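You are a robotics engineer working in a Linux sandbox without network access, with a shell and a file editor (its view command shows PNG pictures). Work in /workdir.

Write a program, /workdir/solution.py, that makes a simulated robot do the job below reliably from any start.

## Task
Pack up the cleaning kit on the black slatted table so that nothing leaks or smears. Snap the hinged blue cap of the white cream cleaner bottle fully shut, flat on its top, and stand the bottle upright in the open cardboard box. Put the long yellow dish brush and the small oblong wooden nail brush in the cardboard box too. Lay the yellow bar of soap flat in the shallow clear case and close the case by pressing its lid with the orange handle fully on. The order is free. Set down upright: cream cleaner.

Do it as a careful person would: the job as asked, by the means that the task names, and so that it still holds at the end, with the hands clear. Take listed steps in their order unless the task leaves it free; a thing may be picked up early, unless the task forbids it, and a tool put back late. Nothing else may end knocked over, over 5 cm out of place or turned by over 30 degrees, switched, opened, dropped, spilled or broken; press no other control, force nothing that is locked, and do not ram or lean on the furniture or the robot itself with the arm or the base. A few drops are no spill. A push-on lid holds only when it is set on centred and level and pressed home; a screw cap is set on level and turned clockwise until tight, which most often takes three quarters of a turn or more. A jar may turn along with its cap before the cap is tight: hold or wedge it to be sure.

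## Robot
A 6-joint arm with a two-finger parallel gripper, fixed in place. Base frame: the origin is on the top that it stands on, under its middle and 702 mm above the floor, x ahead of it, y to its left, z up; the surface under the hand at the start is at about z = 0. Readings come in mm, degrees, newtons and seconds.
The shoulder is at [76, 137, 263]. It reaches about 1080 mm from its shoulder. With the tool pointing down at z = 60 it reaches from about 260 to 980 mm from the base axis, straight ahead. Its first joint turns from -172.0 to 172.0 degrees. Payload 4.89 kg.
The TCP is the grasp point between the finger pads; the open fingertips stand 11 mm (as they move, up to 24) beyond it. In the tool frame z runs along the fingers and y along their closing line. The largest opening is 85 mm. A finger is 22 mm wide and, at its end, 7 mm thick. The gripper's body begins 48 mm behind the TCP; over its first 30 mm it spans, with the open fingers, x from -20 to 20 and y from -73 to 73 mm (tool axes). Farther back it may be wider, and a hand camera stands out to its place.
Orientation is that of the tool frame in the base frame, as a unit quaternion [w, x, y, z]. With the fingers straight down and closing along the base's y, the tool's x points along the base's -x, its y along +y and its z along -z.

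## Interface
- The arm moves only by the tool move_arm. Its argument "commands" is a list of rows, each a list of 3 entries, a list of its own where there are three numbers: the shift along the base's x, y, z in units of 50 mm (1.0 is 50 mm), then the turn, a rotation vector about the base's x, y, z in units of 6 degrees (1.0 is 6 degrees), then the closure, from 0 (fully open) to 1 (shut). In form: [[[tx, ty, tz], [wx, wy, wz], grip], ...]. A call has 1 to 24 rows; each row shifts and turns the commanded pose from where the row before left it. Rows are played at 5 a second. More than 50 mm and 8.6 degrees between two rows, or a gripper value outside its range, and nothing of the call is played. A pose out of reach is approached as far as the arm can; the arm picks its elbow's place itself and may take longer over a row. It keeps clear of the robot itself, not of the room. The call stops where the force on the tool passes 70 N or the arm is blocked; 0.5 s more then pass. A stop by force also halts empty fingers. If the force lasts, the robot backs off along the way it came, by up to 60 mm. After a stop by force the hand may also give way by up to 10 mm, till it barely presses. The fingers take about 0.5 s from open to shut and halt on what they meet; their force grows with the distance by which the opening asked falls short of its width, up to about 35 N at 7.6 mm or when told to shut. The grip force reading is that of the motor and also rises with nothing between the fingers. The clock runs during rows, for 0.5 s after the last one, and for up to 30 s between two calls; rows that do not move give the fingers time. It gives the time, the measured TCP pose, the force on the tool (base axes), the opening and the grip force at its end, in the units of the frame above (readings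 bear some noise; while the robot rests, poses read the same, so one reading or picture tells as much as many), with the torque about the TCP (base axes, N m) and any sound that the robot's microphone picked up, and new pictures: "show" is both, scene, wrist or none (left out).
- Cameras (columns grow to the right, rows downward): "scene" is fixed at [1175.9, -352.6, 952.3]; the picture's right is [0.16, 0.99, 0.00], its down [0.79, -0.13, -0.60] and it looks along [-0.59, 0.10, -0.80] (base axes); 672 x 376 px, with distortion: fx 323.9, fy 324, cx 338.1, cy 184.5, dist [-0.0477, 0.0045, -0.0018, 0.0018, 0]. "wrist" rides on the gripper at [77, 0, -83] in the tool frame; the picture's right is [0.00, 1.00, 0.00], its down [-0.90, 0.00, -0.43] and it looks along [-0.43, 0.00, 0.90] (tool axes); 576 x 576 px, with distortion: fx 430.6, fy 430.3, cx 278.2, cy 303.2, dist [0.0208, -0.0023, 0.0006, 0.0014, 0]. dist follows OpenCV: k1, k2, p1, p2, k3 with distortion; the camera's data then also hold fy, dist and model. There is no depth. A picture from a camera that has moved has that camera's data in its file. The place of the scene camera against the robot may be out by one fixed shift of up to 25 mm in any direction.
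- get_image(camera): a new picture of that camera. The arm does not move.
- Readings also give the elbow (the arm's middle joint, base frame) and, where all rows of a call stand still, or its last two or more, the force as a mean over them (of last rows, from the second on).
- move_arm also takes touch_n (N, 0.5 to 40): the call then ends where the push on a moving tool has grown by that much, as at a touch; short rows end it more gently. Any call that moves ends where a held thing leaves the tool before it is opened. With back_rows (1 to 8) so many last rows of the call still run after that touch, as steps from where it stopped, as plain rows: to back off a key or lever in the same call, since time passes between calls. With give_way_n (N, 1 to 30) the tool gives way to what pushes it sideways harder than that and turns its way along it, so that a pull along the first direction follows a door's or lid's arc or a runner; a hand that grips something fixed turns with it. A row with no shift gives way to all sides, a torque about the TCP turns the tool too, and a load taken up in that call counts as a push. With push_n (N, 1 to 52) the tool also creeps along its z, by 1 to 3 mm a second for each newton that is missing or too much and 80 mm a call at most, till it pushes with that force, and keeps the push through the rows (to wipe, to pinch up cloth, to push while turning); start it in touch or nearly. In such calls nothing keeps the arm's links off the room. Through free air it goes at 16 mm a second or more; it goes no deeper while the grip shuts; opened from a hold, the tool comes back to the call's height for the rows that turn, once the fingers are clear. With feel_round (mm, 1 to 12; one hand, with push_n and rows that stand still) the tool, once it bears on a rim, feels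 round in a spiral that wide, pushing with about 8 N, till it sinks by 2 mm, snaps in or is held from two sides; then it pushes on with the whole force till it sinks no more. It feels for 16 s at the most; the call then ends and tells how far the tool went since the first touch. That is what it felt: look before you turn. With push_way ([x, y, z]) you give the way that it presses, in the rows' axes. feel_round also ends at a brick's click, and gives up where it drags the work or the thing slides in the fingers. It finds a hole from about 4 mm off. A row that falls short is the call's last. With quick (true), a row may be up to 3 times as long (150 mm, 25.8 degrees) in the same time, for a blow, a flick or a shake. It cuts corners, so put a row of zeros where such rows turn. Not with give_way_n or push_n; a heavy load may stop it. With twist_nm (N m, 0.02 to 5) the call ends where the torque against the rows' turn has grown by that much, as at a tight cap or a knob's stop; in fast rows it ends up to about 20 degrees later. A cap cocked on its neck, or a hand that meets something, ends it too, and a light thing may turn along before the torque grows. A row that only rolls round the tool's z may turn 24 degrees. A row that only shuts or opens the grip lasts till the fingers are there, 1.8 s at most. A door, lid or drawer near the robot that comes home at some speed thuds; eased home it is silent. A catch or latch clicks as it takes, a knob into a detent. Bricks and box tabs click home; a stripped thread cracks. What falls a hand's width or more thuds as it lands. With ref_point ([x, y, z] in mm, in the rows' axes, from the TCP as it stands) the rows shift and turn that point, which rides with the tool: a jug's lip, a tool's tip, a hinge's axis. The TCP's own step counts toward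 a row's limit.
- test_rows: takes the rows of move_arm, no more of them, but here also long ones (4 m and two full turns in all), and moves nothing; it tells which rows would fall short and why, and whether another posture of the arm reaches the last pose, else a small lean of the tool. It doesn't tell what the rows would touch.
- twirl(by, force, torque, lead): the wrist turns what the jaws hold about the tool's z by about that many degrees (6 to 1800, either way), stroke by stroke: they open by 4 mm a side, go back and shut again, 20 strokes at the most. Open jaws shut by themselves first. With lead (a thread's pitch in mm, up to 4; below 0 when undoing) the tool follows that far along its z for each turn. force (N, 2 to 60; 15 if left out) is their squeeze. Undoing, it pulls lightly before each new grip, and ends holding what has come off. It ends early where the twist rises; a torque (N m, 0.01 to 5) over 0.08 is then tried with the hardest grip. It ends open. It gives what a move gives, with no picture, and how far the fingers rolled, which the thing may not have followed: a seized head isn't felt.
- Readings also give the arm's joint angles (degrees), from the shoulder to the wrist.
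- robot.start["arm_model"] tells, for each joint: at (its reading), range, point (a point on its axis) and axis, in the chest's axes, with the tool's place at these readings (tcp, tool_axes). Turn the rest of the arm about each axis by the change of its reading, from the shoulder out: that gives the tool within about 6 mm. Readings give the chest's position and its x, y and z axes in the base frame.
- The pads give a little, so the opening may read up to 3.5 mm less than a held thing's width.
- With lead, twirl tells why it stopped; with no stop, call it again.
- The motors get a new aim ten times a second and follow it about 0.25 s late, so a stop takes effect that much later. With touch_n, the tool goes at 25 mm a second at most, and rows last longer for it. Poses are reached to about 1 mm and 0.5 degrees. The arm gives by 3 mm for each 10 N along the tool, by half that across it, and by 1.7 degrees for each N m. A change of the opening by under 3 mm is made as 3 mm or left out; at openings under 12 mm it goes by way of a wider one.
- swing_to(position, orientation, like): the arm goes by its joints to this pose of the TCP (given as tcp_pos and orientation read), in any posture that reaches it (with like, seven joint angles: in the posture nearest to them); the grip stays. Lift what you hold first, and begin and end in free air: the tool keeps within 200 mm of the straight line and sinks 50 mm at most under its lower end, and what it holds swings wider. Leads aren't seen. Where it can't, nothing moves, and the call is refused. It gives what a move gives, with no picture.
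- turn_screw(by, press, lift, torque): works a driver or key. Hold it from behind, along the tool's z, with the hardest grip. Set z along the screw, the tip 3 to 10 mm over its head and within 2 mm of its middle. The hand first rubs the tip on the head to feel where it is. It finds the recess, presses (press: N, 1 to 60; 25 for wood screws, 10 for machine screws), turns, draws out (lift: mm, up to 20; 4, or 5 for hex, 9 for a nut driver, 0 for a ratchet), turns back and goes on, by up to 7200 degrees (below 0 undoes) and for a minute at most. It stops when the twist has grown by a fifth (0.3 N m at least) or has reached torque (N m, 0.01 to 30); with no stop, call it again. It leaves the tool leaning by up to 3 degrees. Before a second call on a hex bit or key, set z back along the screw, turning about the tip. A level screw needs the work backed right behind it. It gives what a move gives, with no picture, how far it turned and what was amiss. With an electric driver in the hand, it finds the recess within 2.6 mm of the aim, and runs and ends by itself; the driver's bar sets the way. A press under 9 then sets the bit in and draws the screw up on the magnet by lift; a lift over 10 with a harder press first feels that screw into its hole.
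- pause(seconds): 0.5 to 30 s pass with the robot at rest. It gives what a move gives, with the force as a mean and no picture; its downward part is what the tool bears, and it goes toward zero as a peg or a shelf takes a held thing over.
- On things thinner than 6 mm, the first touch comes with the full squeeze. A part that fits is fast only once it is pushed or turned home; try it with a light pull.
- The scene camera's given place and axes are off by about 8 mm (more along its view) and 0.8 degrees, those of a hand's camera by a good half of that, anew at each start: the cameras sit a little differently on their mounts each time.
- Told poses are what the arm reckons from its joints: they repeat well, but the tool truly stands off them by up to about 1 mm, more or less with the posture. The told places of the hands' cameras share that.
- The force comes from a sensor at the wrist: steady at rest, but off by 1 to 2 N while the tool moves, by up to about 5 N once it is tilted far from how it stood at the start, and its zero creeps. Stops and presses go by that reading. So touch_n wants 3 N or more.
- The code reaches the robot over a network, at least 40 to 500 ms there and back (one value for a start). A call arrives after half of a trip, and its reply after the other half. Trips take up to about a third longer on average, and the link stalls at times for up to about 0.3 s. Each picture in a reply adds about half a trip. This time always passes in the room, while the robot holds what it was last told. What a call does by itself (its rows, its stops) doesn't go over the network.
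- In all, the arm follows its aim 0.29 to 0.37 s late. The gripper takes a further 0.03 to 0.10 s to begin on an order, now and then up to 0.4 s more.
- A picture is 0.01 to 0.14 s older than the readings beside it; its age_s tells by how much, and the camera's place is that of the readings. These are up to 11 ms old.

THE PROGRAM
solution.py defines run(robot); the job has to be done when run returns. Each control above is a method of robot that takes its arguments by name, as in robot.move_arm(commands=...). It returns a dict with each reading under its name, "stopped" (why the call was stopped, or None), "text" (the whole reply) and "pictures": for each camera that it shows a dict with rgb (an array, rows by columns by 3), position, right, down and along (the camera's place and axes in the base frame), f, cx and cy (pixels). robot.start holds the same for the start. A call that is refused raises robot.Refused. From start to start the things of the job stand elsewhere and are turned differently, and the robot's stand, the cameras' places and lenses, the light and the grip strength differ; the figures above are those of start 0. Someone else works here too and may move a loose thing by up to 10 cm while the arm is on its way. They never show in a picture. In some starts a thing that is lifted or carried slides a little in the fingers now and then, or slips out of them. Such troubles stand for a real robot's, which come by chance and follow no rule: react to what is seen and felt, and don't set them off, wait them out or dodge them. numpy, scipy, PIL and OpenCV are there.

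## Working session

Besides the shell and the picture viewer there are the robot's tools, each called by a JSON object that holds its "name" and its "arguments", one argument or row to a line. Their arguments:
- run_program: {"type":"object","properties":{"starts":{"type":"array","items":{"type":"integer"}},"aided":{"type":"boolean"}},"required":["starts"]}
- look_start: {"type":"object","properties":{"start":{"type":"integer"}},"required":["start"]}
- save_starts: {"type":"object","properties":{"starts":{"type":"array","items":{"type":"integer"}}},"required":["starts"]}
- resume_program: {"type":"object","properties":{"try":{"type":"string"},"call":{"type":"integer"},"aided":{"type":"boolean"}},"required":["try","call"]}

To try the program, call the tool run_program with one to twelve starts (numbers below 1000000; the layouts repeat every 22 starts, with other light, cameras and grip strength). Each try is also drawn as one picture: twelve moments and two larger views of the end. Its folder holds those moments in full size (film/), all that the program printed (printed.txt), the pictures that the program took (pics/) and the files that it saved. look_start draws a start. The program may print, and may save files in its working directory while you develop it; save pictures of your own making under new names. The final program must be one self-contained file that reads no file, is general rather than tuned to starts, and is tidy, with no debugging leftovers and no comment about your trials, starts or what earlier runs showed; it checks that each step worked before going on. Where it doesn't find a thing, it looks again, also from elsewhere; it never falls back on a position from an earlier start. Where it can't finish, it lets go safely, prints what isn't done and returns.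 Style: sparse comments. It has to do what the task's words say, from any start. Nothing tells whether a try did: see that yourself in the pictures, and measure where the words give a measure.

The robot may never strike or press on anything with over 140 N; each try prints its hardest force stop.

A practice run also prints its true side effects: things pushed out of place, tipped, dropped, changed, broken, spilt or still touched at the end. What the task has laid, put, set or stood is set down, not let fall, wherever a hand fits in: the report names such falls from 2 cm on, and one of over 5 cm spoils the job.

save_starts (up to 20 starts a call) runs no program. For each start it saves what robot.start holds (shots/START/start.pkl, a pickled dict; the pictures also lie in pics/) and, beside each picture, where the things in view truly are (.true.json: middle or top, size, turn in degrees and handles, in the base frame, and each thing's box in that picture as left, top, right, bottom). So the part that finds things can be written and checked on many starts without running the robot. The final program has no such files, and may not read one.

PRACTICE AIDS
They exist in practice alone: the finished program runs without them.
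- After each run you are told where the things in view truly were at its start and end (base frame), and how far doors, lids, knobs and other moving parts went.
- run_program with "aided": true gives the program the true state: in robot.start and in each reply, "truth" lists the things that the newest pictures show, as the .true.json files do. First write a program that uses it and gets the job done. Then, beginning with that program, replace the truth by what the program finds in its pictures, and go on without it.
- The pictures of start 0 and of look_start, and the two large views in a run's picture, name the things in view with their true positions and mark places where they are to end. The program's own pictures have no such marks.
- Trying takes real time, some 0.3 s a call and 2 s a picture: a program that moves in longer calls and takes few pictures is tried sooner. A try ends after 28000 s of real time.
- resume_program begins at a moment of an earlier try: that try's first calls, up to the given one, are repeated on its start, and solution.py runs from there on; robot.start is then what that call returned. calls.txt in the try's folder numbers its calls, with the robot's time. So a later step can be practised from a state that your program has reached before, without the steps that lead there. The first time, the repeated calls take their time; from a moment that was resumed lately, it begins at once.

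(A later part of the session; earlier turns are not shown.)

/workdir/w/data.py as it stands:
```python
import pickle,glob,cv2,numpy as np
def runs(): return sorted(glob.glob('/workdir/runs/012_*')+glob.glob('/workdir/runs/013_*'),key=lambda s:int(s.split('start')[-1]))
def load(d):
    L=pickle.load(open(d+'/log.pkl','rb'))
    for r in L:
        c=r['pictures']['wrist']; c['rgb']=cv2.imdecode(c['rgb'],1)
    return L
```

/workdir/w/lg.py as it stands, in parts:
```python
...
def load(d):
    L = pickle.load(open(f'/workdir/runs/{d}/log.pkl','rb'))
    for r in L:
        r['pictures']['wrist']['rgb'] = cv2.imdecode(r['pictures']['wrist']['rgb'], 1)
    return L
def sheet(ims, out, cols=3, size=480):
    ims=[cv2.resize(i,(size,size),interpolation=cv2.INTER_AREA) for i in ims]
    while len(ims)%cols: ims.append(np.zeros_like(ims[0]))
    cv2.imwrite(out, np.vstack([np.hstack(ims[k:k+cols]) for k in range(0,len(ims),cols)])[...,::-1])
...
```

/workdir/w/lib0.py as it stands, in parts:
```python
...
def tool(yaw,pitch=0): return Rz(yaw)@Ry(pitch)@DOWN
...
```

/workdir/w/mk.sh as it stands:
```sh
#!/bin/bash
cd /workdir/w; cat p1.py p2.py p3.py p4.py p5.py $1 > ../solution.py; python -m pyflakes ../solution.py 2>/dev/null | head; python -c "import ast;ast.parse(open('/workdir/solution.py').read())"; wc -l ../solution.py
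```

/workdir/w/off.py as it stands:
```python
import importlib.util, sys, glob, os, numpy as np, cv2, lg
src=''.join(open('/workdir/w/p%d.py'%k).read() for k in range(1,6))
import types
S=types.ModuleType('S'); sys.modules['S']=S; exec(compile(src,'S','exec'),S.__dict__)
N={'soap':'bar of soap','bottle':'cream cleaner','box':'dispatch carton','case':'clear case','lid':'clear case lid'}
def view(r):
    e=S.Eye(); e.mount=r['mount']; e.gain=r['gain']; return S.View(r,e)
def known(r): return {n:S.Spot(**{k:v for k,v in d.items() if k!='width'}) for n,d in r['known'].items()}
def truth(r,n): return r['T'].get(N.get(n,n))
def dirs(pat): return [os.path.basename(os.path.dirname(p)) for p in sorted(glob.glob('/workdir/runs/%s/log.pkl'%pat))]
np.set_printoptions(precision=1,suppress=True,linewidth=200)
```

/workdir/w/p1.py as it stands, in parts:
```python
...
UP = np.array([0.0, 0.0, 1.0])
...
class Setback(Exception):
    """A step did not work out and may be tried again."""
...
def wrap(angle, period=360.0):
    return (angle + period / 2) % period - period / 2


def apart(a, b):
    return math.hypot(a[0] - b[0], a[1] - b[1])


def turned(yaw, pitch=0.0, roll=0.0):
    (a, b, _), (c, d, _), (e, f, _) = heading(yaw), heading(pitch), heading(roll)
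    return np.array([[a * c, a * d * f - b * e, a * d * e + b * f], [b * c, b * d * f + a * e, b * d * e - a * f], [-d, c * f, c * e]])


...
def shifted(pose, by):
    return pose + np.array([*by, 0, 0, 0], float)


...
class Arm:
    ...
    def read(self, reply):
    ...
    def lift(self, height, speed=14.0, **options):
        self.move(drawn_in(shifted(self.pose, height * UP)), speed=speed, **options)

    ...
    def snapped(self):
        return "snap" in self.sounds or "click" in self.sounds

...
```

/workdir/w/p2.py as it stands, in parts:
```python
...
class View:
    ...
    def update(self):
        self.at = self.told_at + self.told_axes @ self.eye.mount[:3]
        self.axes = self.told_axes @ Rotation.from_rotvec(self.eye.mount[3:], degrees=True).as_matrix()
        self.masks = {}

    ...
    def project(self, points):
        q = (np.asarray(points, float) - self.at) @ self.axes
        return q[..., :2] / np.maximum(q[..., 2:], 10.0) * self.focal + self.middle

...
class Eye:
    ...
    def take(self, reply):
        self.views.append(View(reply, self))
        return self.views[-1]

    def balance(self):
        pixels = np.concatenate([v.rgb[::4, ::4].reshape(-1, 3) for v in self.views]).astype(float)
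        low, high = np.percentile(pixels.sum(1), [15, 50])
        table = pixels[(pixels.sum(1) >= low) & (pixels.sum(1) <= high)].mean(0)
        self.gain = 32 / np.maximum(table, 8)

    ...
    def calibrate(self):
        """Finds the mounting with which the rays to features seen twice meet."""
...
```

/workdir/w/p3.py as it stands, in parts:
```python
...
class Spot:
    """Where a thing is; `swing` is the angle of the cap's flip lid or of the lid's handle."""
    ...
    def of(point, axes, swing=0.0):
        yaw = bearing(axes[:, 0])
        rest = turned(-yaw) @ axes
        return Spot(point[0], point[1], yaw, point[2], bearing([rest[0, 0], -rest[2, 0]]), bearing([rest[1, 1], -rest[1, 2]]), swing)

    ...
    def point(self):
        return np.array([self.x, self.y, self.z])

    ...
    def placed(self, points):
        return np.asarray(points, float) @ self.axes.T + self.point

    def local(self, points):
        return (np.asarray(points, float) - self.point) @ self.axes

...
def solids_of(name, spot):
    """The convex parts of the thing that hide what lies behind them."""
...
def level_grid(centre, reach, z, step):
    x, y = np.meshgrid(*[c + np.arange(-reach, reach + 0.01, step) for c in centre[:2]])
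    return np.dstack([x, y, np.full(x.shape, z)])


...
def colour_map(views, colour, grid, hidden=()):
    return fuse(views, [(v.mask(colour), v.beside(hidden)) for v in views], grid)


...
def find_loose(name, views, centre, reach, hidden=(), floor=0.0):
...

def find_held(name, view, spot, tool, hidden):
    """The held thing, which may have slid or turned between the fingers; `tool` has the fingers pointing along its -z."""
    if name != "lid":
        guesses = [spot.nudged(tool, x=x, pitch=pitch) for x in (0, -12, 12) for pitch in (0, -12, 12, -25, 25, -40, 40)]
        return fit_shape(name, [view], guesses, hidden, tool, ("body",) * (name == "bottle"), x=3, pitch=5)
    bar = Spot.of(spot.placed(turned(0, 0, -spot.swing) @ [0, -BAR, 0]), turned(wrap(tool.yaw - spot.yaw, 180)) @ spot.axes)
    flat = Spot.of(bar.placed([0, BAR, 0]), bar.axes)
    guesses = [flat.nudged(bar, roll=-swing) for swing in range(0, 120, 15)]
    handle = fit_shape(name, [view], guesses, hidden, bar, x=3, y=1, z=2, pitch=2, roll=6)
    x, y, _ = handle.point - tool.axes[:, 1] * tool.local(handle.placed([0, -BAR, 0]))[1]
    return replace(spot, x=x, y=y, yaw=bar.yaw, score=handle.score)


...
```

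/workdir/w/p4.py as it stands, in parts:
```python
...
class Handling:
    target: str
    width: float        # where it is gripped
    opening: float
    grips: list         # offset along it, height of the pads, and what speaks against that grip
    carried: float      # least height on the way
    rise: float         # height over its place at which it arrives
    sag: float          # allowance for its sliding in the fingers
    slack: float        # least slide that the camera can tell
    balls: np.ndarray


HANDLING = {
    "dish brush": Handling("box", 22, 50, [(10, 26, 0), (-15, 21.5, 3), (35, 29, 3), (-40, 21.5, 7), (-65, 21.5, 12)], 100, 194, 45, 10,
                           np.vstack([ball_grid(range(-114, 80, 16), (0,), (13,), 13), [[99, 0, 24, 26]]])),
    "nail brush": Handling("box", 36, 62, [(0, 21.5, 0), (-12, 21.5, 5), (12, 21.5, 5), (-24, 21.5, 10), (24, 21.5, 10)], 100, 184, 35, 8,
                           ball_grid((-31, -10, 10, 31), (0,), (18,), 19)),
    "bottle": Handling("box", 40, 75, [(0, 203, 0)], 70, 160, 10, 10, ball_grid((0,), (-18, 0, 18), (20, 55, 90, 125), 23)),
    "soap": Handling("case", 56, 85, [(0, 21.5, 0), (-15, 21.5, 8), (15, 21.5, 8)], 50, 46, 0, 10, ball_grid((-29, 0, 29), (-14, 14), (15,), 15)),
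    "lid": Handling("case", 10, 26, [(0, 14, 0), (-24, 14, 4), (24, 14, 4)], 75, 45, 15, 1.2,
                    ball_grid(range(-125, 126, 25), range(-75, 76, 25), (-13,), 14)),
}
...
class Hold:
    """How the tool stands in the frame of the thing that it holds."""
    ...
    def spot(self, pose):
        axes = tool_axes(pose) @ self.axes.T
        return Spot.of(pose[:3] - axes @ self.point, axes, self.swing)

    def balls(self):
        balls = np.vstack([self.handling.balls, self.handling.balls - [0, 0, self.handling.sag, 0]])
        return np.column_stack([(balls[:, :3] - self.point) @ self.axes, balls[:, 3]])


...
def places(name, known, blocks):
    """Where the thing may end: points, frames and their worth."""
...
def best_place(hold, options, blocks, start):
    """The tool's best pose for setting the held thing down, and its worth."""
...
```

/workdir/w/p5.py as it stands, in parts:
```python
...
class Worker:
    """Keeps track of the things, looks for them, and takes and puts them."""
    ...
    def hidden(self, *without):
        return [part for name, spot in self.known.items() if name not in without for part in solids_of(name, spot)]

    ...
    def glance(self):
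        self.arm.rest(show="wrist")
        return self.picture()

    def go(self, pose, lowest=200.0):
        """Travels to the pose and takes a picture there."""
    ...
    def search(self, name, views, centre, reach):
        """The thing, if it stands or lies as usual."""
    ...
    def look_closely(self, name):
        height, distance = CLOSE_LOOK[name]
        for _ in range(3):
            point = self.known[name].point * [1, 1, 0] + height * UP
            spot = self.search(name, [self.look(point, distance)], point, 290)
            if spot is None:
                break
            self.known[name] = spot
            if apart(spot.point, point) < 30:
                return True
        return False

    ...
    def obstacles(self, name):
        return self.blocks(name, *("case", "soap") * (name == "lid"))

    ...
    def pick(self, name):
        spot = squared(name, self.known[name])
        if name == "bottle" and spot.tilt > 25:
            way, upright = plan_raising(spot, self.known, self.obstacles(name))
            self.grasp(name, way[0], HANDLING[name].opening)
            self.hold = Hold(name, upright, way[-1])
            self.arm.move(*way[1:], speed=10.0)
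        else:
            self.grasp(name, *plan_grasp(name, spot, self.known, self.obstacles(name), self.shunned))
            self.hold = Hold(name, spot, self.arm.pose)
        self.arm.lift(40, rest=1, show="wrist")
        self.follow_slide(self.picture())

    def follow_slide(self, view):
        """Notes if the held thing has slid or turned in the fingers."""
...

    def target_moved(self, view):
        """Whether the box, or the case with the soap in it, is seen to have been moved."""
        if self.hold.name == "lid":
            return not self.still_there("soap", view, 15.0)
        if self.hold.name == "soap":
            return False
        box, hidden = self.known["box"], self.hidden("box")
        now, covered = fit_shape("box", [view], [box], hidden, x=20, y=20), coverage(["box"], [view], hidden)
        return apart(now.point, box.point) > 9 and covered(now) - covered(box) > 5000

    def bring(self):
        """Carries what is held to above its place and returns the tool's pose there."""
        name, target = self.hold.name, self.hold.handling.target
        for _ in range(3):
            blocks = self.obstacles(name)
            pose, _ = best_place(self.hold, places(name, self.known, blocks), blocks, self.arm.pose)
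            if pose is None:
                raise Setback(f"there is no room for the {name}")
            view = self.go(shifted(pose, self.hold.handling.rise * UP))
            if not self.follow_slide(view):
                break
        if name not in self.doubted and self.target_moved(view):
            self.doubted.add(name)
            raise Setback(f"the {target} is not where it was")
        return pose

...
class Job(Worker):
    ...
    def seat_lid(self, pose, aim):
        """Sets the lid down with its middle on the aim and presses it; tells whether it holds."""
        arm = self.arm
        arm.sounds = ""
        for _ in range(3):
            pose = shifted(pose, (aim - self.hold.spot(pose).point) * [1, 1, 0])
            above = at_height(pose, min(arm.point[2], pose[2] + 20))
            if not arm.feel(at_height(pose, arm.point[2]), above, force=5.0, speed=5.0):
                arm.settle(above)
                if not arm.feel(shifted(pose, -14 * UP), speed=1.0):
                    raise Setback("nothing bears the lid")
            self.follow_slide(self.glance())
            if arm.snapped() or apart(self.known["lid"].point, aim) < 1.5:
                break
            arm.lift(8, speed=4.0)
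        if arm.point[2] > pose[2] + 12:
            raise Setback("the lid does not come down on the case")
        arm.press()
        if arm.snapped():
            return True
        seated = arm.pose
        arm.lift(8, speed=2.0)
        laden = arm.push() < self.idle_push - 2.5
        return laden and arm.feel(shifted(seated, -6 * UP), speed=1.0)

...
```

```bash
cd /workdir/w; cat > t7.py <<'E'
from off import *
import time
for d in dirs(sys.argv[1]):
    c={}
    for r in lg.load(d):
        K=known(r); n=r['held']
        if n and n!='bottle' and n!='lid' and c.get(n,0)<4 or n=='dish brush' and r['call']%9==0:
            t=[x for x in r.get('truth') or [] if x['name']==N.get(n,n)]
            if not t: continue
            t=t[0]; c[n]=c.get(n,0)+1
            v=view(r); w,x,y,z=r['orientation']; ax=S.Rotation.from_quat([x,y,z,w]).as_matrix(); tool=S.Spot.of(np.array(r['tcp_pos'])+6*ax[:,2],ax@S.DOWN); t0=time.time()
            s=K[n]; hid=[p for m,q in K.items() if m not in (n,'lid') for p in S.solids_of(m,q)]
            now=S.find_held(n,v,s,tool,hid); mid={'soap':15,'nail brush':17,'dish brush':20}[n]; P=S.HANDLING[n].balls[:,:3]
            print(d[4:],r['call'],n,'z%.0f'%s.z,'fit',s.local(now.placed([0,0,mid]))-[0,0,mid],'true',s.local(t['centre'])-[0,0,mid],'tilt %.0f true %s was %.0f  s%.2f max %.0f'%(now.tilt,t['tilt'],s.tilt,now.score,np.linalg.norm(now.placed(P)-s.placed(P),axis=1).max()))
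E
python t7.py '01[56]_*'
```

```text
start0 26 dish brush z0 fit [ 1.   0.  -1.3] true [ 0.7  0.7 -0.1] tilt 2 true 0 was 0  s0.97 max 5
start0 29 dish brush z168 fit [-0.3  0.  -0.3] true [-0.2  1.  -0.1] tilt 14 true 14 was 14  s0.96 max 1
start0 64 nail brush z0 fit [ 1.1 -0.  -0.2] true [-0.4  0.1  0. ] tilt 1 true 0 was 0  s0.95 max 1
start0 68 nail brush z166 fit [-13.1   0.1   2.6] true [-0.1  0.8 -0.3] tilt 12 true 0 was 0  s0.66 max 17
start0 128 soap z-0 fit [ 0.7 -0.   0. ] true [0.8 0.3 0. ] tilt 3 true 3 was 0  s0.85 max 2
start0 130 soap z64 fit [ 1.1 -0.   0. ] true [ 0.7 -0.   0. ] tilt 3 true 4 was 0  s0.85 max 2
start1 23 dish brush z-0 fit [-0.1  0.  -1.5] true [-0.3  0.1  0. ] tilt 2 true 0 was 0  s0.93 max 6
start1 40 dish brush z-0 fit [-3.9  0.   3.3] true [1.1 0.6 0. ] tilt 4 true 0 was 0  s0.72 max 11
start1 43 dish brush z169 fit [1.  0.  4.9] true [ 1.1  0.2 -4.2] tilt 15 true 14 was 14  s0.88 max 16
start1 64 nail brush z-0 fit [0.4 0.  2.8] true [-0.3  0.3  0. ] tilt 9 true 0 was 0  s1.00 max 8
start1 67 nail brush z170 fit [10.4 -0.1 -2.4] true [-0.9  0.5 -3.6] tilt 20 true 15 was 14  s0.88 max 14
start1 129 soap z0 fit [-1.2 -0.   0. ] true [-0.8 -0.2 -0. ] tilt 1 true 3 was 0  s0.91 max 1
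start1 131 soap z64 fit [0.3 0.  0. ] true [ 0.1  0.3 -1.7] tilt 4 true 6 was 0  s0.81 max 2
start2 25 dish brush z0 fit [ 1.3 -0.  -1.4] true [ 0.8  0.4 -0.3] tilt 2 true 0 was 0  s0.98 max 5
start2 28 dish brush z169 fit [-10.2  -0.    1.1] true [ 0.5  0.9 -2.3] tilt 14 true 14 was 14  s1.00 max 11
start2 48 nail brush z-0 fit [ 0.5 -0.   1.7] true [-0.2  0.2  0. ] tilt 4 true 0 was 0  s0.52 max 4
start2 51 nail brush z165 fit [-2.8 -0.1  8.6] true [ 12.8   0.2 -34.3] tilt 27 true 57 was 0  s0.45 max 22
start2 52 nail brush z383 fit [12.5 -0.1 13.1] true [ 12.8   0.8 -34.8] tilt 66 true 11 was 45  s0.04 max 28
start2 53 nail brush z381 fit [ 2.5 -0.1  9.9] true [ 12.4   0.1 -34.7] tilt 70 true 12 was 45  s0.10 max 23
start3 26 dish brush z0 fit [-2.  -0.  -3.5] true [ 1.   0.2 -1. ] tilt 6 true 4 was 0  s0.66 max 14
start3 29 dish brush z168 fit [-4.6 -0.  -5.4] true [ 0.6  1.2 -4. ] tilt 17 true 11 was 14  s0.99 max 22
start3 30 dish brush z383 fit [-2.  -0.  -4.8] true [ 1.3  1.3 -3.4] tilt 17 true 22 was 25  s0.98 max 19
start3 31 dish brush z571 fit [-2.  -0.  -7.9] true [-0.2  0.3 -7.1] tilt 12 true 17 was 25  s0.97 max 31
start3 69 nail brush z-0 fit [ 0.5 -0.  -0.1] true [-0.1  1.4  0. ] tilt 1 true 1 was 0  s0.91 max 1
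start3 71 nail brush z166 fit [-12.1   0.1   2.2] true [0.8 1.2 0.1] tilt 13 true 1 was 0  s0.86 max 16
start3 147 soap z-0 fit [0.3 0.  0. ] true [ 0.1 -0.1  0. ] tilt 2 true 2 was 0  s0.92 max 1
start3 149 soap z64 fit [0.7 0.  0. ] true [ 0.3 -0.  -0.7] tilt 3 true 4 was 0  s0.90 max 2
start4 40 dish brush z0 fit [ 9.5 -0.  -1.8] true [ 1.   0.9 -0. ] tilt 3 true 0 was 0  s0.89 max 12
start4 43 dish brush z168 fit [-25.1   0.1   1.4] true [ 1.7  0.6 -6.2] tilt 15 true 15 was 14  s0.87 max 26
start4 44 dish brush z383 fit [ -6.7   0.1 -20.6] true [ 1.3  0.1 -6.1] tilt 11 true 18 was 25  s0.49 max 84
start4 45 dish brush z572 fit [  4.    0.  -18.9] true [ 1.9  0.2 -6.5] tilt 10 true 18 was 25  s0.49 max 77
start4 54 dish brush z394 fit [ -0.8   0.  -20.6] true [-10.3   1.1 -16. ] tilt 22 true 5 was 15  s0.70 max 84
start4 63 dish brush z572 fit [  0.5   0.  -20.8] true [-10.6   1.1 -16.5] tilt 13 true 4 was 25  s0.74 max 84
start4 72 dish brush z394 fit [-25.4   0.2 -20.9] true [-26.6   0.5 -18.7] tilt 20 true 15 was 15  s0.84 max 88
start4 81 dish brush z572 fit [-15.4   0.1  -9.3] true [-38.9   0.9 -17.4] tilt 7 true 11 was 25  s0.52 max 43
start4 90 dish brush z393 fit [ -8.5   0.1 -15.6] true [-47.4   0.9 -14.9] tilt 12 true 23 was 15  s0.48 max 63
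start4 142 nail brush z-0 fit [-1.8  0.   0.4] true [-0.2 -0.9  0.1] tilt 2 true 0 was 0  s0.84 max 2
start4 145 nail brush z165 fit [-10.7   0.    2.1] true [ 0.7 -0.9 -1.4] tilt 14 true 0 was 0  s0.87 max 15
start4 208 soap z0 fit [-1.4 -0.   1. ] true [ 0.3  0.7 -0. ] tilt 31 true 3 was 0  s0.61 max 16
start4 210 soap z64 fit [1. 0. 0.] true [-0.5  0.6 -0. ] tilt 5 true 3 was 0  s0.79 max 3
start5 24 dish brush z0 fit [ 3.9 -0.   0.8] true [ 0.5  0.4 -0. ] tilt 1 true 0 was 0  s0.96 max 5
start5 27 dish brush z169 fit [ 4.7 -0.   0.6] true [ 0.2  1.1 -3.5] tilt 14 true 15 was 14  s1.00 max 5
start5 28 dish brush z382 fit [ 6.2 -0.   0.7] true [-1.1  2.  -4. ] tilt 26 true 22 was 25  s0.90 max 7
start5 29 dish brush z573 fit [ 4.3  0.  -0.1] true [-0.7  1.8 -4.1] tilt 25 true 22 was 25  s0.92 max 4
start5 36 dish brush z481 fit [-0.7  0.  -4.5] true [-3.3  0.8 -8.1] tilt 15 true 14 was 22  s0.85 max 17
start5 45 dish brush z572 fit [-0.9  0.  -8.7] true [ -9.    1.2 -15.5] tilt 8 true 6 was 25  s0.90 max 38
start5 54 dish brush z468 fit [-13.    0.1 -14.2] true [-12.3   0.9 -20.6] tilt 19 true 21 was 5  s0.90 max 58
start5 63 dish brush z95 fit [-15.5   0.1 -17.1] true [-15.5  -0.1 -21.8] tilt 30 true 30 was 0  s0.95 max 71
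start5 99 dish brush z353 fit [-10.9  -0.1 -14.1] true [-12.4   0.5 -17.1] tilt 1 true 4 was 25  s0.96 max 58
start5 117 dish brush z353 fit [-18.7  -0.1 -17.4] true [-20.5  -0.3 -20.3] tilt 6 true 4 was 25  s0.98 max 75
start5 135 dish brush z313 fit [  0.3  -0.1 -17.7] true [-43.7   0.7 -17.5] tilt 31 true 40 was 0  s0.42 max 70
start5 177 nail brush z0 fit [-0.5 -0.  -0. ] true [ 1.   0.5 -0. ] tilt 0 true 0 was 0  s0.98 max 1
start5 310 soap z-0 fit [ 0.3 -0.  -0. ] true [1.1 1.1 0. ] tilt 3 true 2 was 0  s0.89 max 2
start5 312 soap z64 fit [ 0.1 -0.  -0. ] true [0.6 0.9 0.3] tilt 4 true 2 was 0  s0.87 max 2
start6 26 dish brush z0 fit [-0.5  0.  -0.4] true [-0.2  0.7 -0. ] tilt 1 true 0 was 0  s0.93 max 2
start6 29 dish brush z169 fit [ 1.2  0.  -4.7] true [ 0.2  0.4 -0.5] tilt 16 true 14 was 14  s0.92 max 18
start6 48 nail brush z-0 fit [-21.1  -0.   -0.8] true [0.1 0.1 0. ] tilt 31 true 0 was 0  s0.64 max 30
start6 51 nail brush z166 fit [11.7  0.   2.7] true [ 0.7 -0.   0.3] tilt 11 true 0 was 0  s0.70 max 15
start6 114 soap z0 fit [-5.7  0.   1. ] true [0.3 0.1 0. ] tilt 35 true 3 was 0  s0.66 max 19
start6 116 soap z64 fit [ 0.4 -0.  -0. ] true [-0.1  0.3  0.4] tilt 1 true 3 was 0  s0.90 max 1
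start7 38 dish brush z0 fit [21.   0.1 -4.4] true [0. 2. 0.] tilt 9 true 4 was 0  s0.72 max 28
start7 41 dish brush z169 fit [-14.   -0.1 -12.6] true [-0.9  2.2 -3.8] tilt 23 true 12 was 14  s0.99 max 49
start7 60 nail brush z0 fit [ 0.5  0.  -0.4] true [ 1.   0.5 -0. ] tilt 2 true 0 was 0  s0.95 max 1
start7 62 nail brush z166 fit [-1.1 -0.  -0.1] true [0.9 0.  0.3] tilt 1 true 0 was 0  s0.61 max 1
start7 138 soap z0 fit [ 0.4 -0.   0. ] true [ 0.3 -0.2 -0. ] tilt 5 true 3 was 0  s0.90 max 2
start7 140 soap z64 fit [ 0.5 -0.   0. ] true [ 1.  -0.1  0.2] tilt 5 true 3 was 0  s0.84 max 3
start8 26 dish brush z0 fit [-10.3  -0.   -3.2] true [-0.2 -0.1 -0. ] tilt 5 true 0 was 0  s0.73 max 16
start8 29 dish brush z169 fit [1.  0.  0.3] true [-1.   0.3 -5.6] tilt 14 true 14 was 14  s1.00 max 1
start8 30 dish brush z383 fit [-21.9  -0.   -9.1] true [-1.1  0.5 -5.7] tilt 9 true 20 was 25  s0.46 max 45
start8 31 dish brush z572 fit [ -0.1  -0.  -10.8] true [-4.1  0.9 -9.2] tilt 7 true 15 was 25  s0.84 max 42
start8 141 nail brush z0 fit [-2.9 -0.   0.2] true [ 1.1 -0.8 -0. ] tilt 31 true 0 was 0  s0.00 max 18
start8 143 nail brush z165 fit [-12.4  -0.    2.7] true [ 0.3 -0.   0.7] tilt 11 true 0 was 0  s0.67 max 16
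start8 206 soap z0 fit [-4.2 -0.   1.2] true [-0.5  1.  -0. ] tilt 39 true 4 was 0  s0.46 max 20
start8 208 soap z65 fit [ 1.  0. -0.] true [0.1 0.9 0.3] tilt 2 true 4 was 0  s0.86 max 1
```

```bash
cd /workdir/w; cat > t8.py <<'E'
from off import *
import data,time
ims=[]
for d in ('013_start18','013_start8'):
    L=data.load('/workdir/runs/'+d); print(len(L))
    w=S.Worker.__new__(S.Worker); w.eye=S.Eye(); w.known={}; w.hold=None
    V=[w.eye.take(r) for r in L[:9]]; w.eye.balance(); w.eye.calibrate()
    for n in ('box','bottle','lid','soap'): w.known[n]=w.search(n,V,S.TABLE_MIDDLE,S.TABLE_REACH)
    t=[t for r in L for t in r.get('truth') or [] if t['name']=='dish brush'][0]
    g=S.level_grid(t['centre'],200,20,1.0)
    for h in (w.hidden('lid'),w.hidden('box')):
        m,c=S.colour_map(V,'yellow',g,h); ims.append(np.dstack([m*255,(m>0.45)*120,c*40]).astype(np.uint8)); print(S.find_loose('dish brush',V,S.TABLE_MIDDLE,640,h))
    for v in V:
        p=v.project(t['centre'])
        if (p>0).all() and (p<576).all() and len(ims)%4: ims.append(v.rgb)
    while len(ims)%4: ims.append(0*V[0].rgb)
lg.sheet(ims,'sheet.png',4,380)
E
python t8.py
```

```text
24
None
None
24
Spot(x=np.float64(176.03718739002497), y=np.float64(-382.46514547194175), yaw=-35.443153222561136, z=0.0, pitch=0.0, roll=0.0, swing=0.0, score=np.float64(0.3192393590238882))
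Spot(x=np.float64(176.03718739002497), y=np.float64(-382.46514547194175), yaw=-35.443153222561136, z=0.0, pitch=0.0, roll=0.0, swing=0.0, score=np.float64(0.3192393590238882))
```

View /workdir/w/sheet.png

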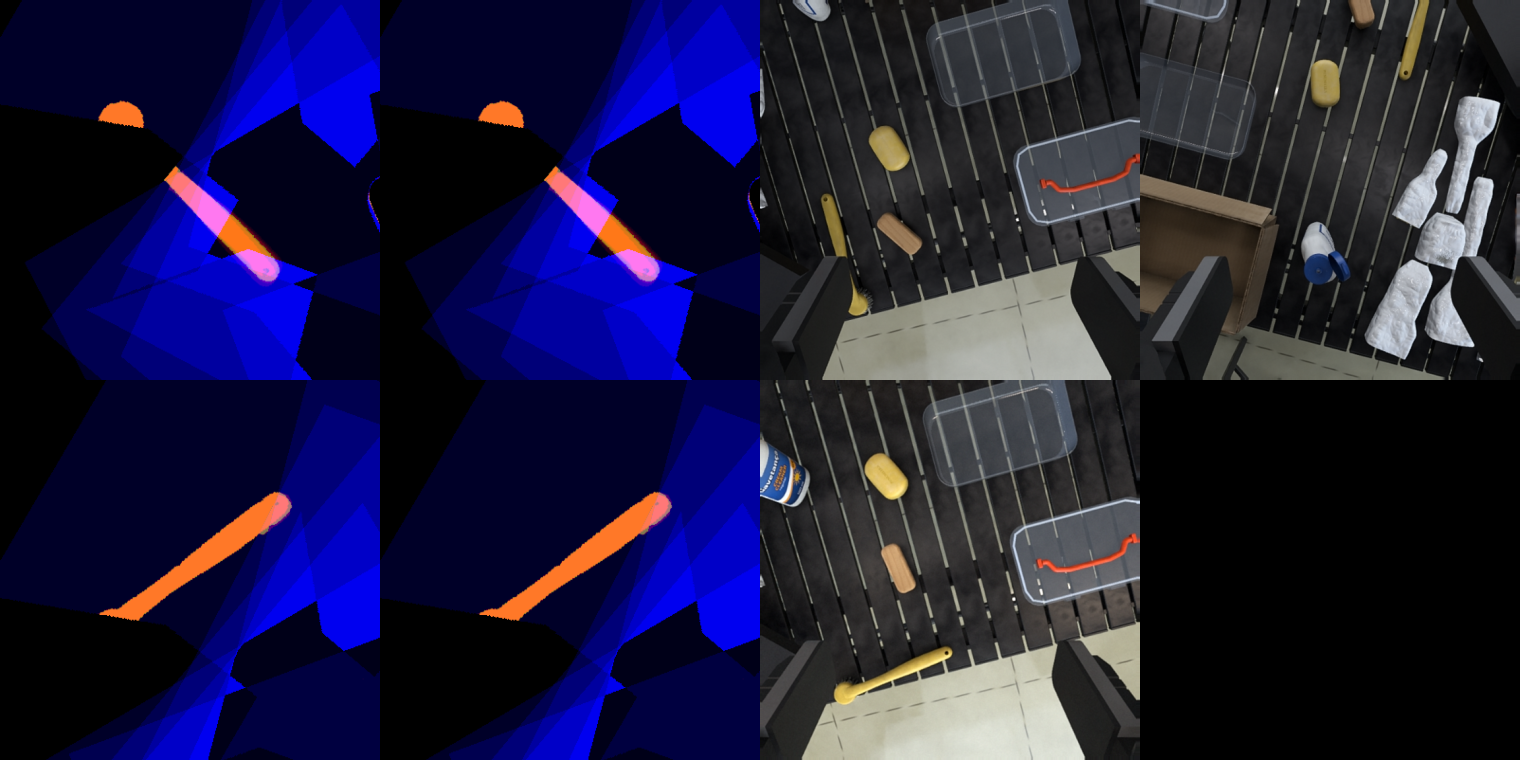

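```bash
cd /workdir/w; python - <<'E'
s=open('p4.py').read()
s=s.replace("""    slack: float        # least slide that the camera can tell
""","")
s=s.replace("100, 194, 45, 10,\n","100, 194, 45,\n").replace("100, 184, 35, 8,\n","100, 184, 35,\n").replace("70, 160, 10, 10, ","70, 160, 10, ").replace("50, 46, 0, 10, ","50, 46, 0, ").replace("75, 45, 15, 1.2,\n","75, 45, 15,\n")
open('p4.py','w').write(s)
s=open('p3.py').read()
a=s.index('def find_held'); b=s.index('    bar = Spot.of(spot.placed(turned(0, 0, -spot.swing)')
s=s[:a]+'''def find_held_lid(view, spot, tool):
    """The held lid, whose handle may have slid or rolled between the fingers."""
'''+s[b:]
s=s.replace('handle = fit_shape(name, [view], guesses, hidden, bar,','handle = fit_shape("lid", [view], guesses, (), bar,')
open('p3.py','w').write(s)
s=open('p5.py').read()
a=s.index('        self.arm.lift(40, rest=1, show="wrist")'); b=s.index('    def target_moved')
s=s[:a]+'''        self.arm.lift(40)

'''+s[b:]
a=s.index('        for _ in range(3):\n            blocks = self.obstacles(name)'); b=s.index('        if name not in self.doubted')
s=s[:a]+'''        blocks = self.obstacles(name)
        pose, _ = best_place(self.hold, places(name, self.known, blocks), blocks, self.arm.pose)
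        if pose is None:
            raise Setback(f"there is no room for the {name}")
        view = self.go(shifted(pose, self.hold.handling.rise * UP))
'''+s[b:]
s=s.replace('''            self.follow_slide(self.glance())
            if arm.snapped() or apart(self.known["lid"].point, aim) < 1.5:
                break
''','''            seen = find_held_lid(self.glance(), self.known["lid"], Spot.of(arm.point, arm.axes))
            if arm.snapped() or seen.score < 0.6 or apart(seen.point, aim) < 1.5:
                break
            self.hold = Hold("lid", seen, arm.pose)
''')
open('p5.py','w').write(s)
E
cat > dev.py <<'E'


# ================= development hooks
import pickle, time as _time, os as _os, zlib as _zlib
np.set_printoptions(precision=1, suppress=True, linewidth=200)
_T, _LOG, _OUT = {}, [], open('dev.txt', 'w')
_N = {'soap': 'bar of soap', 'bottle': 'cream cleaner', 'box': 'dispatch carton', 'case': 'clear case', 'lid': 'clear case lid'}
def _p(*a): print(*a, file=_OUT, flush=True)
def _s(s): return 'None' if s is None else '(%.1f %.1f %.1f y%.1f p%.0f r%.0f sw%.0f s%.2f)' % (s.x, s.y, s.z, s.yaw, s.pitch, s.roll, s.swing, s.score)
def _t(n):
    t = _T.get(_N.get(n, n))
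    if not t: return ''
    return 'T%s y%s t%s' % (t['centre'], t.get('yaw'), t.get('tilt')) + (' piv%s h%s' % (_T['case handle']['pivot'], _T['case handle']['now']) if n == 'lid' and 'case handle' in _T else '') + (' cap%s' % _T['cream cleaner flip lid']['now'] if n == 'bottle' and 'cream cleaner flip lid' in _T else '')
def _e(n, s):
    t = _T.get(_N.get(n, n))
    if not t or s is None: return ''
    return 'err%s' % (s.placed([0, 0, {'soap': 15, 'nail brush': 17, 'dish brush': 20, 'bottle': 103, 'box': 65, 'case': 17, 'lid': -7}[n]]) - t['centre'])
_calls = [0]
_read = Arm.read
def _r(self, reply):
    _read(self, reply); _calls[0] += 1
    for t in reply.get('truth') or []:
        if 'centre' in t:
            o = _T.get(t['name'])
            if o and 'handle' not in t['name'] and 'flip' not in t['name'] and np.linalg.norm(np.subtract(o['centre'], t['centre'])) > 3 and not (_J and _J[0].hold and _N.get(_J[0].hold.name, _J[0].hold.name) == t['name']):
                _p('      moved', t['name'], o['centre'], '->', t['centre'], o.get('yaw'), t.get('yaw'), 't', t.get('tilt'), 'tcp', self.point)
            _T[t['name']] = t
    heard = [l for l in reply['text'].split('\n') if l.startswith('heard')]
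    if heard or (reply['stopped'] and 'changed' not in reply['stopped']): _p('      #%d' % (_calls[0] - 1), heard, (reply['stopped'] or '')[:60], self.point, 'open', self.opening)
Arm.read = _r
_J = []
def _wrap(cls, name, fmt):
    f = getattr(cls, name)
    def g(self, *a, **k):
        if cls is not Arm and not _J: _J.append(self)
        try: r = f(self, *a, **k)
        except Setback as e:
            _p('  !! #%d' % (_calls[0] - 1), name, [x for x in a if isinstance(x, str)], e); raise
        m = fmt(self, r, *a)
        if m: _p('#%d t%.0f' % (_calls[0] - 1, (self if cls is Arm else self.arm).reply['time_s']), name, m)
        return r
    setattr(cls, name, g)
_wrap(Worker, 'take_stock', lambda s, r: str(s.eye.mount) + ' ' + ' '.join('%s %.2f' % (n, v.score) for n, v in s.known.items()))
_wrap(Worker, 'search', lambda s, r, n, v, *a: len(v) < 2 and '%s %s %s %s' % (n, _s(r), _e(n, r), _t(n) if r is None else ''))
_wrap(Worker, 'search_anyhow', lambda s, r, n, v, *a: '%s %s %s %s' % (n, _s(r), _e(n, r), _t(n)))
_fs = fit_shape; _last = [None]
def fit_shape(*a, **k): _last[0] = _fs(*a, **k); return _last[0]
_wrap(Worker, 'still_there', lambda s, r, n, *a: '%s %s d=%s dyaw %.1f s%.2f %s' % (n, r, s.known[n].local(_last[0].point)[:2], wrap(_last[0].yaw - s.known[n].yaw), _last[0].score, _e(n, s.known[n])))
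_wrap(Worker, 'grasp', lambda s, r, n, p, o: '%s open %.1f pose %s local %s' % (n, s.arm.opening, s.arm.pose, s.known[n].local(s.arm.point)))
_wrap(Worker, 'pick', lambda s, r, n: '')
_wrap(Worker, 'bring', lambda s, r: '%s held %s %s' % (r, _e(s.hold.name, s.known[s.hold.name]), _t(s.hold.name)))
_wrap(Worker, 'target_moved', lambda s, r, v: r and 'MOVED')
_wrap(Worker, 'lower', lambda s, r, *a: '%.1f' % r)
_wrap(Worker, 'put_back', lambda s, r, *a: 'ok')
_wrap(Job, 'pack', lambda s, r, n: '%s DONE %s' % (n, _t(n)))
_wrap(Job, 'shut_cap', lambda s, r: 'DONE height %.1f %s' % (s.cap_height, _t('bottle')))
_wrap(Job, 'seat_lid', lambda s, r, p, aim: '%s aim %s %s case %s' % (r, aim[:2], _t('lid'), _t('case')))
_wrap(Job, 'close_case', lambda s, r: 'DONE %s' % _t('lid'))
_wrap(Arm, 'press', lambda s, r, *a: 'snapped %s z %.1f' % (s.snapped(), s.point[2]))
_fh = find_held_lid
def find_held_lid(v, spot, tool):
    r = _fh(v, spot, tool); _p('   held lid', _s(r), 'assumed', spot.point, 'tcp z %.1f' % tool.z, _t('lid')); return r
_pic = Worker.picture
def _picture(self):
    v = _pic(self); r = dict(self.arm.reply); c = dict(r['pictures']['wrist']); c['rgb'] = cv2.imencode('.png', c['rgb'])[1]
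    r['pictures'] = {'wrist': c}; r.pop('wrist', None)
    r.update(call=_calls[0] - 1, T=dict(_T), known={n: dict(vars(s)) for n, s in self.known.items()}, held=self.hold and self.hold.name, mount=self.eye.mount.copy(), gain=self.eye.gain.copy())
    _LOG.append(r); return v
Worker.picture = _picture
_run = run
def run(robot):
    t = _time.process_time()
    try: _run(robot)
    finally:
        pickle.dump(_LOG, open('log.pkl', 'wb')); _p('cpu %.0f pictures %d' % (_time.process_time() - t, len(_LOG)))
E
./mk.sh dev.py
```

```text
1566 ../solution.py
```

{"name": "run_program", "arguments": {
  "starts": [0,11],
  "aided": true
}}

```text
start 0: the program ran to its end; ended at 451 s after 195 calls; force stops 0; side effects: none; picture: runs/020_start0/film.png
truly, at the start (base frame, mm): cream cleaner flip lid middle [532.0, 24.0, 224.0], turned to 110.0 degrees (shut 0.0, open 150.0); cream cleaner middle [549.0, 49.0, 103.0], turned 145.0 degrees; carton top [820.0, -50.0, 6.0], turned 125.0 degrees; dish brush middle [188.0, -303.0, 20.0], turned 16.0 degrees; dispatch carton middle [821.0, -47.0, 65.0], turned 125.0 degrees; nail brush middle [522.0, -141.0, 17.0], turned -102.0 degrees; bar of soap middle [438.0, -217.0, 15.0], turned 94.0 degrees; clear case top [652.0, -345.0, 4.0], turned 140.0 degrees; clear case middle [652.0, -345.0, 17.0], turned 140.0 degrees; laundry brush middle [363.0, 167.0, 36.0], turned 50.0 degrees; laundry brush sleeve middle [362.0, 165.0, 16.0]; flat brush middle [340.0, 57.0, 13.0], turned 34.0 degrees; flat brush sleeve middle [338.0, 55.0, 8.0]; shoe brush sleeve middle [498.0, 249.0, 12.0]; ladle sleeve middle [334.0, 231.0, 9.0]
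truly, at the end (base frame, mm): cream cleaner flip lid middle [738.0, -19.0, 216.0], turned to -0.0 degrees (shut 0.0, open 150.0); cream cleaner middle [738.0, -19.0, 109.0], turned 127.0 degrees; carton top [820.0, -50.0, 6.0], turned 125.0 degrees; dish brush middle [835.0, -27.0, 26.0], turned -42.0 degrees; dispatch carton middle [821.0, -47.0, 65.0], turned 125.0 degrees; nail brush middle [847.0, -128.0, 23.0], turned 147.0 degrees; bar of soap middle [652.0, -344.0, 19.0], turned 110.0 degrees; clear case top [653.0, -346.0, 4.0], turned 140.0 degrees; clear case middle [653.0, -346.0, 17.0], turned 140.0 degrees; utensil crock middle [1047.0, -240.0, 80.0], turned -45.0 degrees; clear case lid middle [651.0, -348.0, 35.0], turned -40.0 degrees
truly, parts that move: cream cleaner flip lid turns from 0 (shut) to 150 (open) degrees: 110 at the start, -0 to 110 on the way, -0 at the end; case handle turns from 0 (shut) to 180 (open) degrees: -0 at the start, -0 to 0.5 on the way, 0.3 at the end
Setback in packing the nail brush: the nail brush is not where it was
The cleaning kit is packed.

start 11: the program ran to its end; ended at 432 s after 177 calls; force stops 0; side effects: none; picture: runs/020_start11/film.png
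truly, at the start (base frame, mm): cream cleaner flip lid middle [653.0, -70.0, 224.0], turned to 110.0 degrees (shut 0.0, open 150.0); cream cleaner middle [682.0, -61.0, 103.0], turned 106.0 degrees; carton top [972.0, -136.0, 6.0], turned -38.0 degrees; dish brush middle [465.0, -486.0, 20.0], turned 84.0 degrees; dispatch carton middle [972.0, -140.0, 65.0], turned -38.0 degrees; nail brush middle [412.0, -296.0, 17.0], turned 136.0 degrees; bar of soap middle [574.0, -218.0, 15.0], turned -176.0 degrees; clear case top [808.0, -340.0, 4.0], turned -32.0 degrees; clear case middle [808.0, -340.0, 17.0], turned -32.0 degrees; laundry brush middle [505.0, 96.0, 36.0], turned 50.0 degrees; flat brush middle [482.0, -14.0, 13.0], turned 34.0 degrees; laundry brush sleeve middle [503.0, 94.0, 16.0]; flat brush sleeve middle [479.0, -15.0, 8.0]; sauce ladle sleeve middle [377.0, -25.0, 7.0]; shoe brush sleeve middle [640.0, 178.0, 12.0]; ladle sleeve middle [475.0, 160.0, 9.0]
truly, at the end (base frame, mm): cream cleaner flip lid middle [876.0, -124.0, 216.0], turned to -0.0 degrees (shut 0.0, open 150.0); cream cleaner middle [876.0, -124.0, 109.0], turned 137.0 degrees; carton top [972.0, -136.0, 6.0], turned -38.0 degrees; dish brush middle [993.0, -104.0, 26.0], turned 144.0 degrees; dispatch carton middle [972.0, -139.0, 65.0], turned -38.0 degrees; nail brush middle [998.0, -193.0, 23.0], turned -173.0 degrees; bar of soap middle [808.0, -340.0, 19.0], turned 178.0 degrees; clear case top [808.0, -340.0, 4.0], turned -32.0 degrees; clear case middle [808.0, -340.0, 17.0], turned -32.0 degrees; clear case lid middle [807.0, -342.0, 35.0], turned -32.0 degrees; case handle middle [799.0, -356.0, 43.0], turned to 0.4 degrees (shut 0.0, open 180.0)
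truly, parts that move: cream cleaner flip lid turns from 0 (shut) to 150 (open) degrees: 110 at the start, -0 to 110 on the way, -0 at the end; case handle turns from 0 (shut) to 180 (open) degrees: -0 at the start, -0 to 0.4 on the way, 0.4 at the end
The cleaning kit is packed.
```

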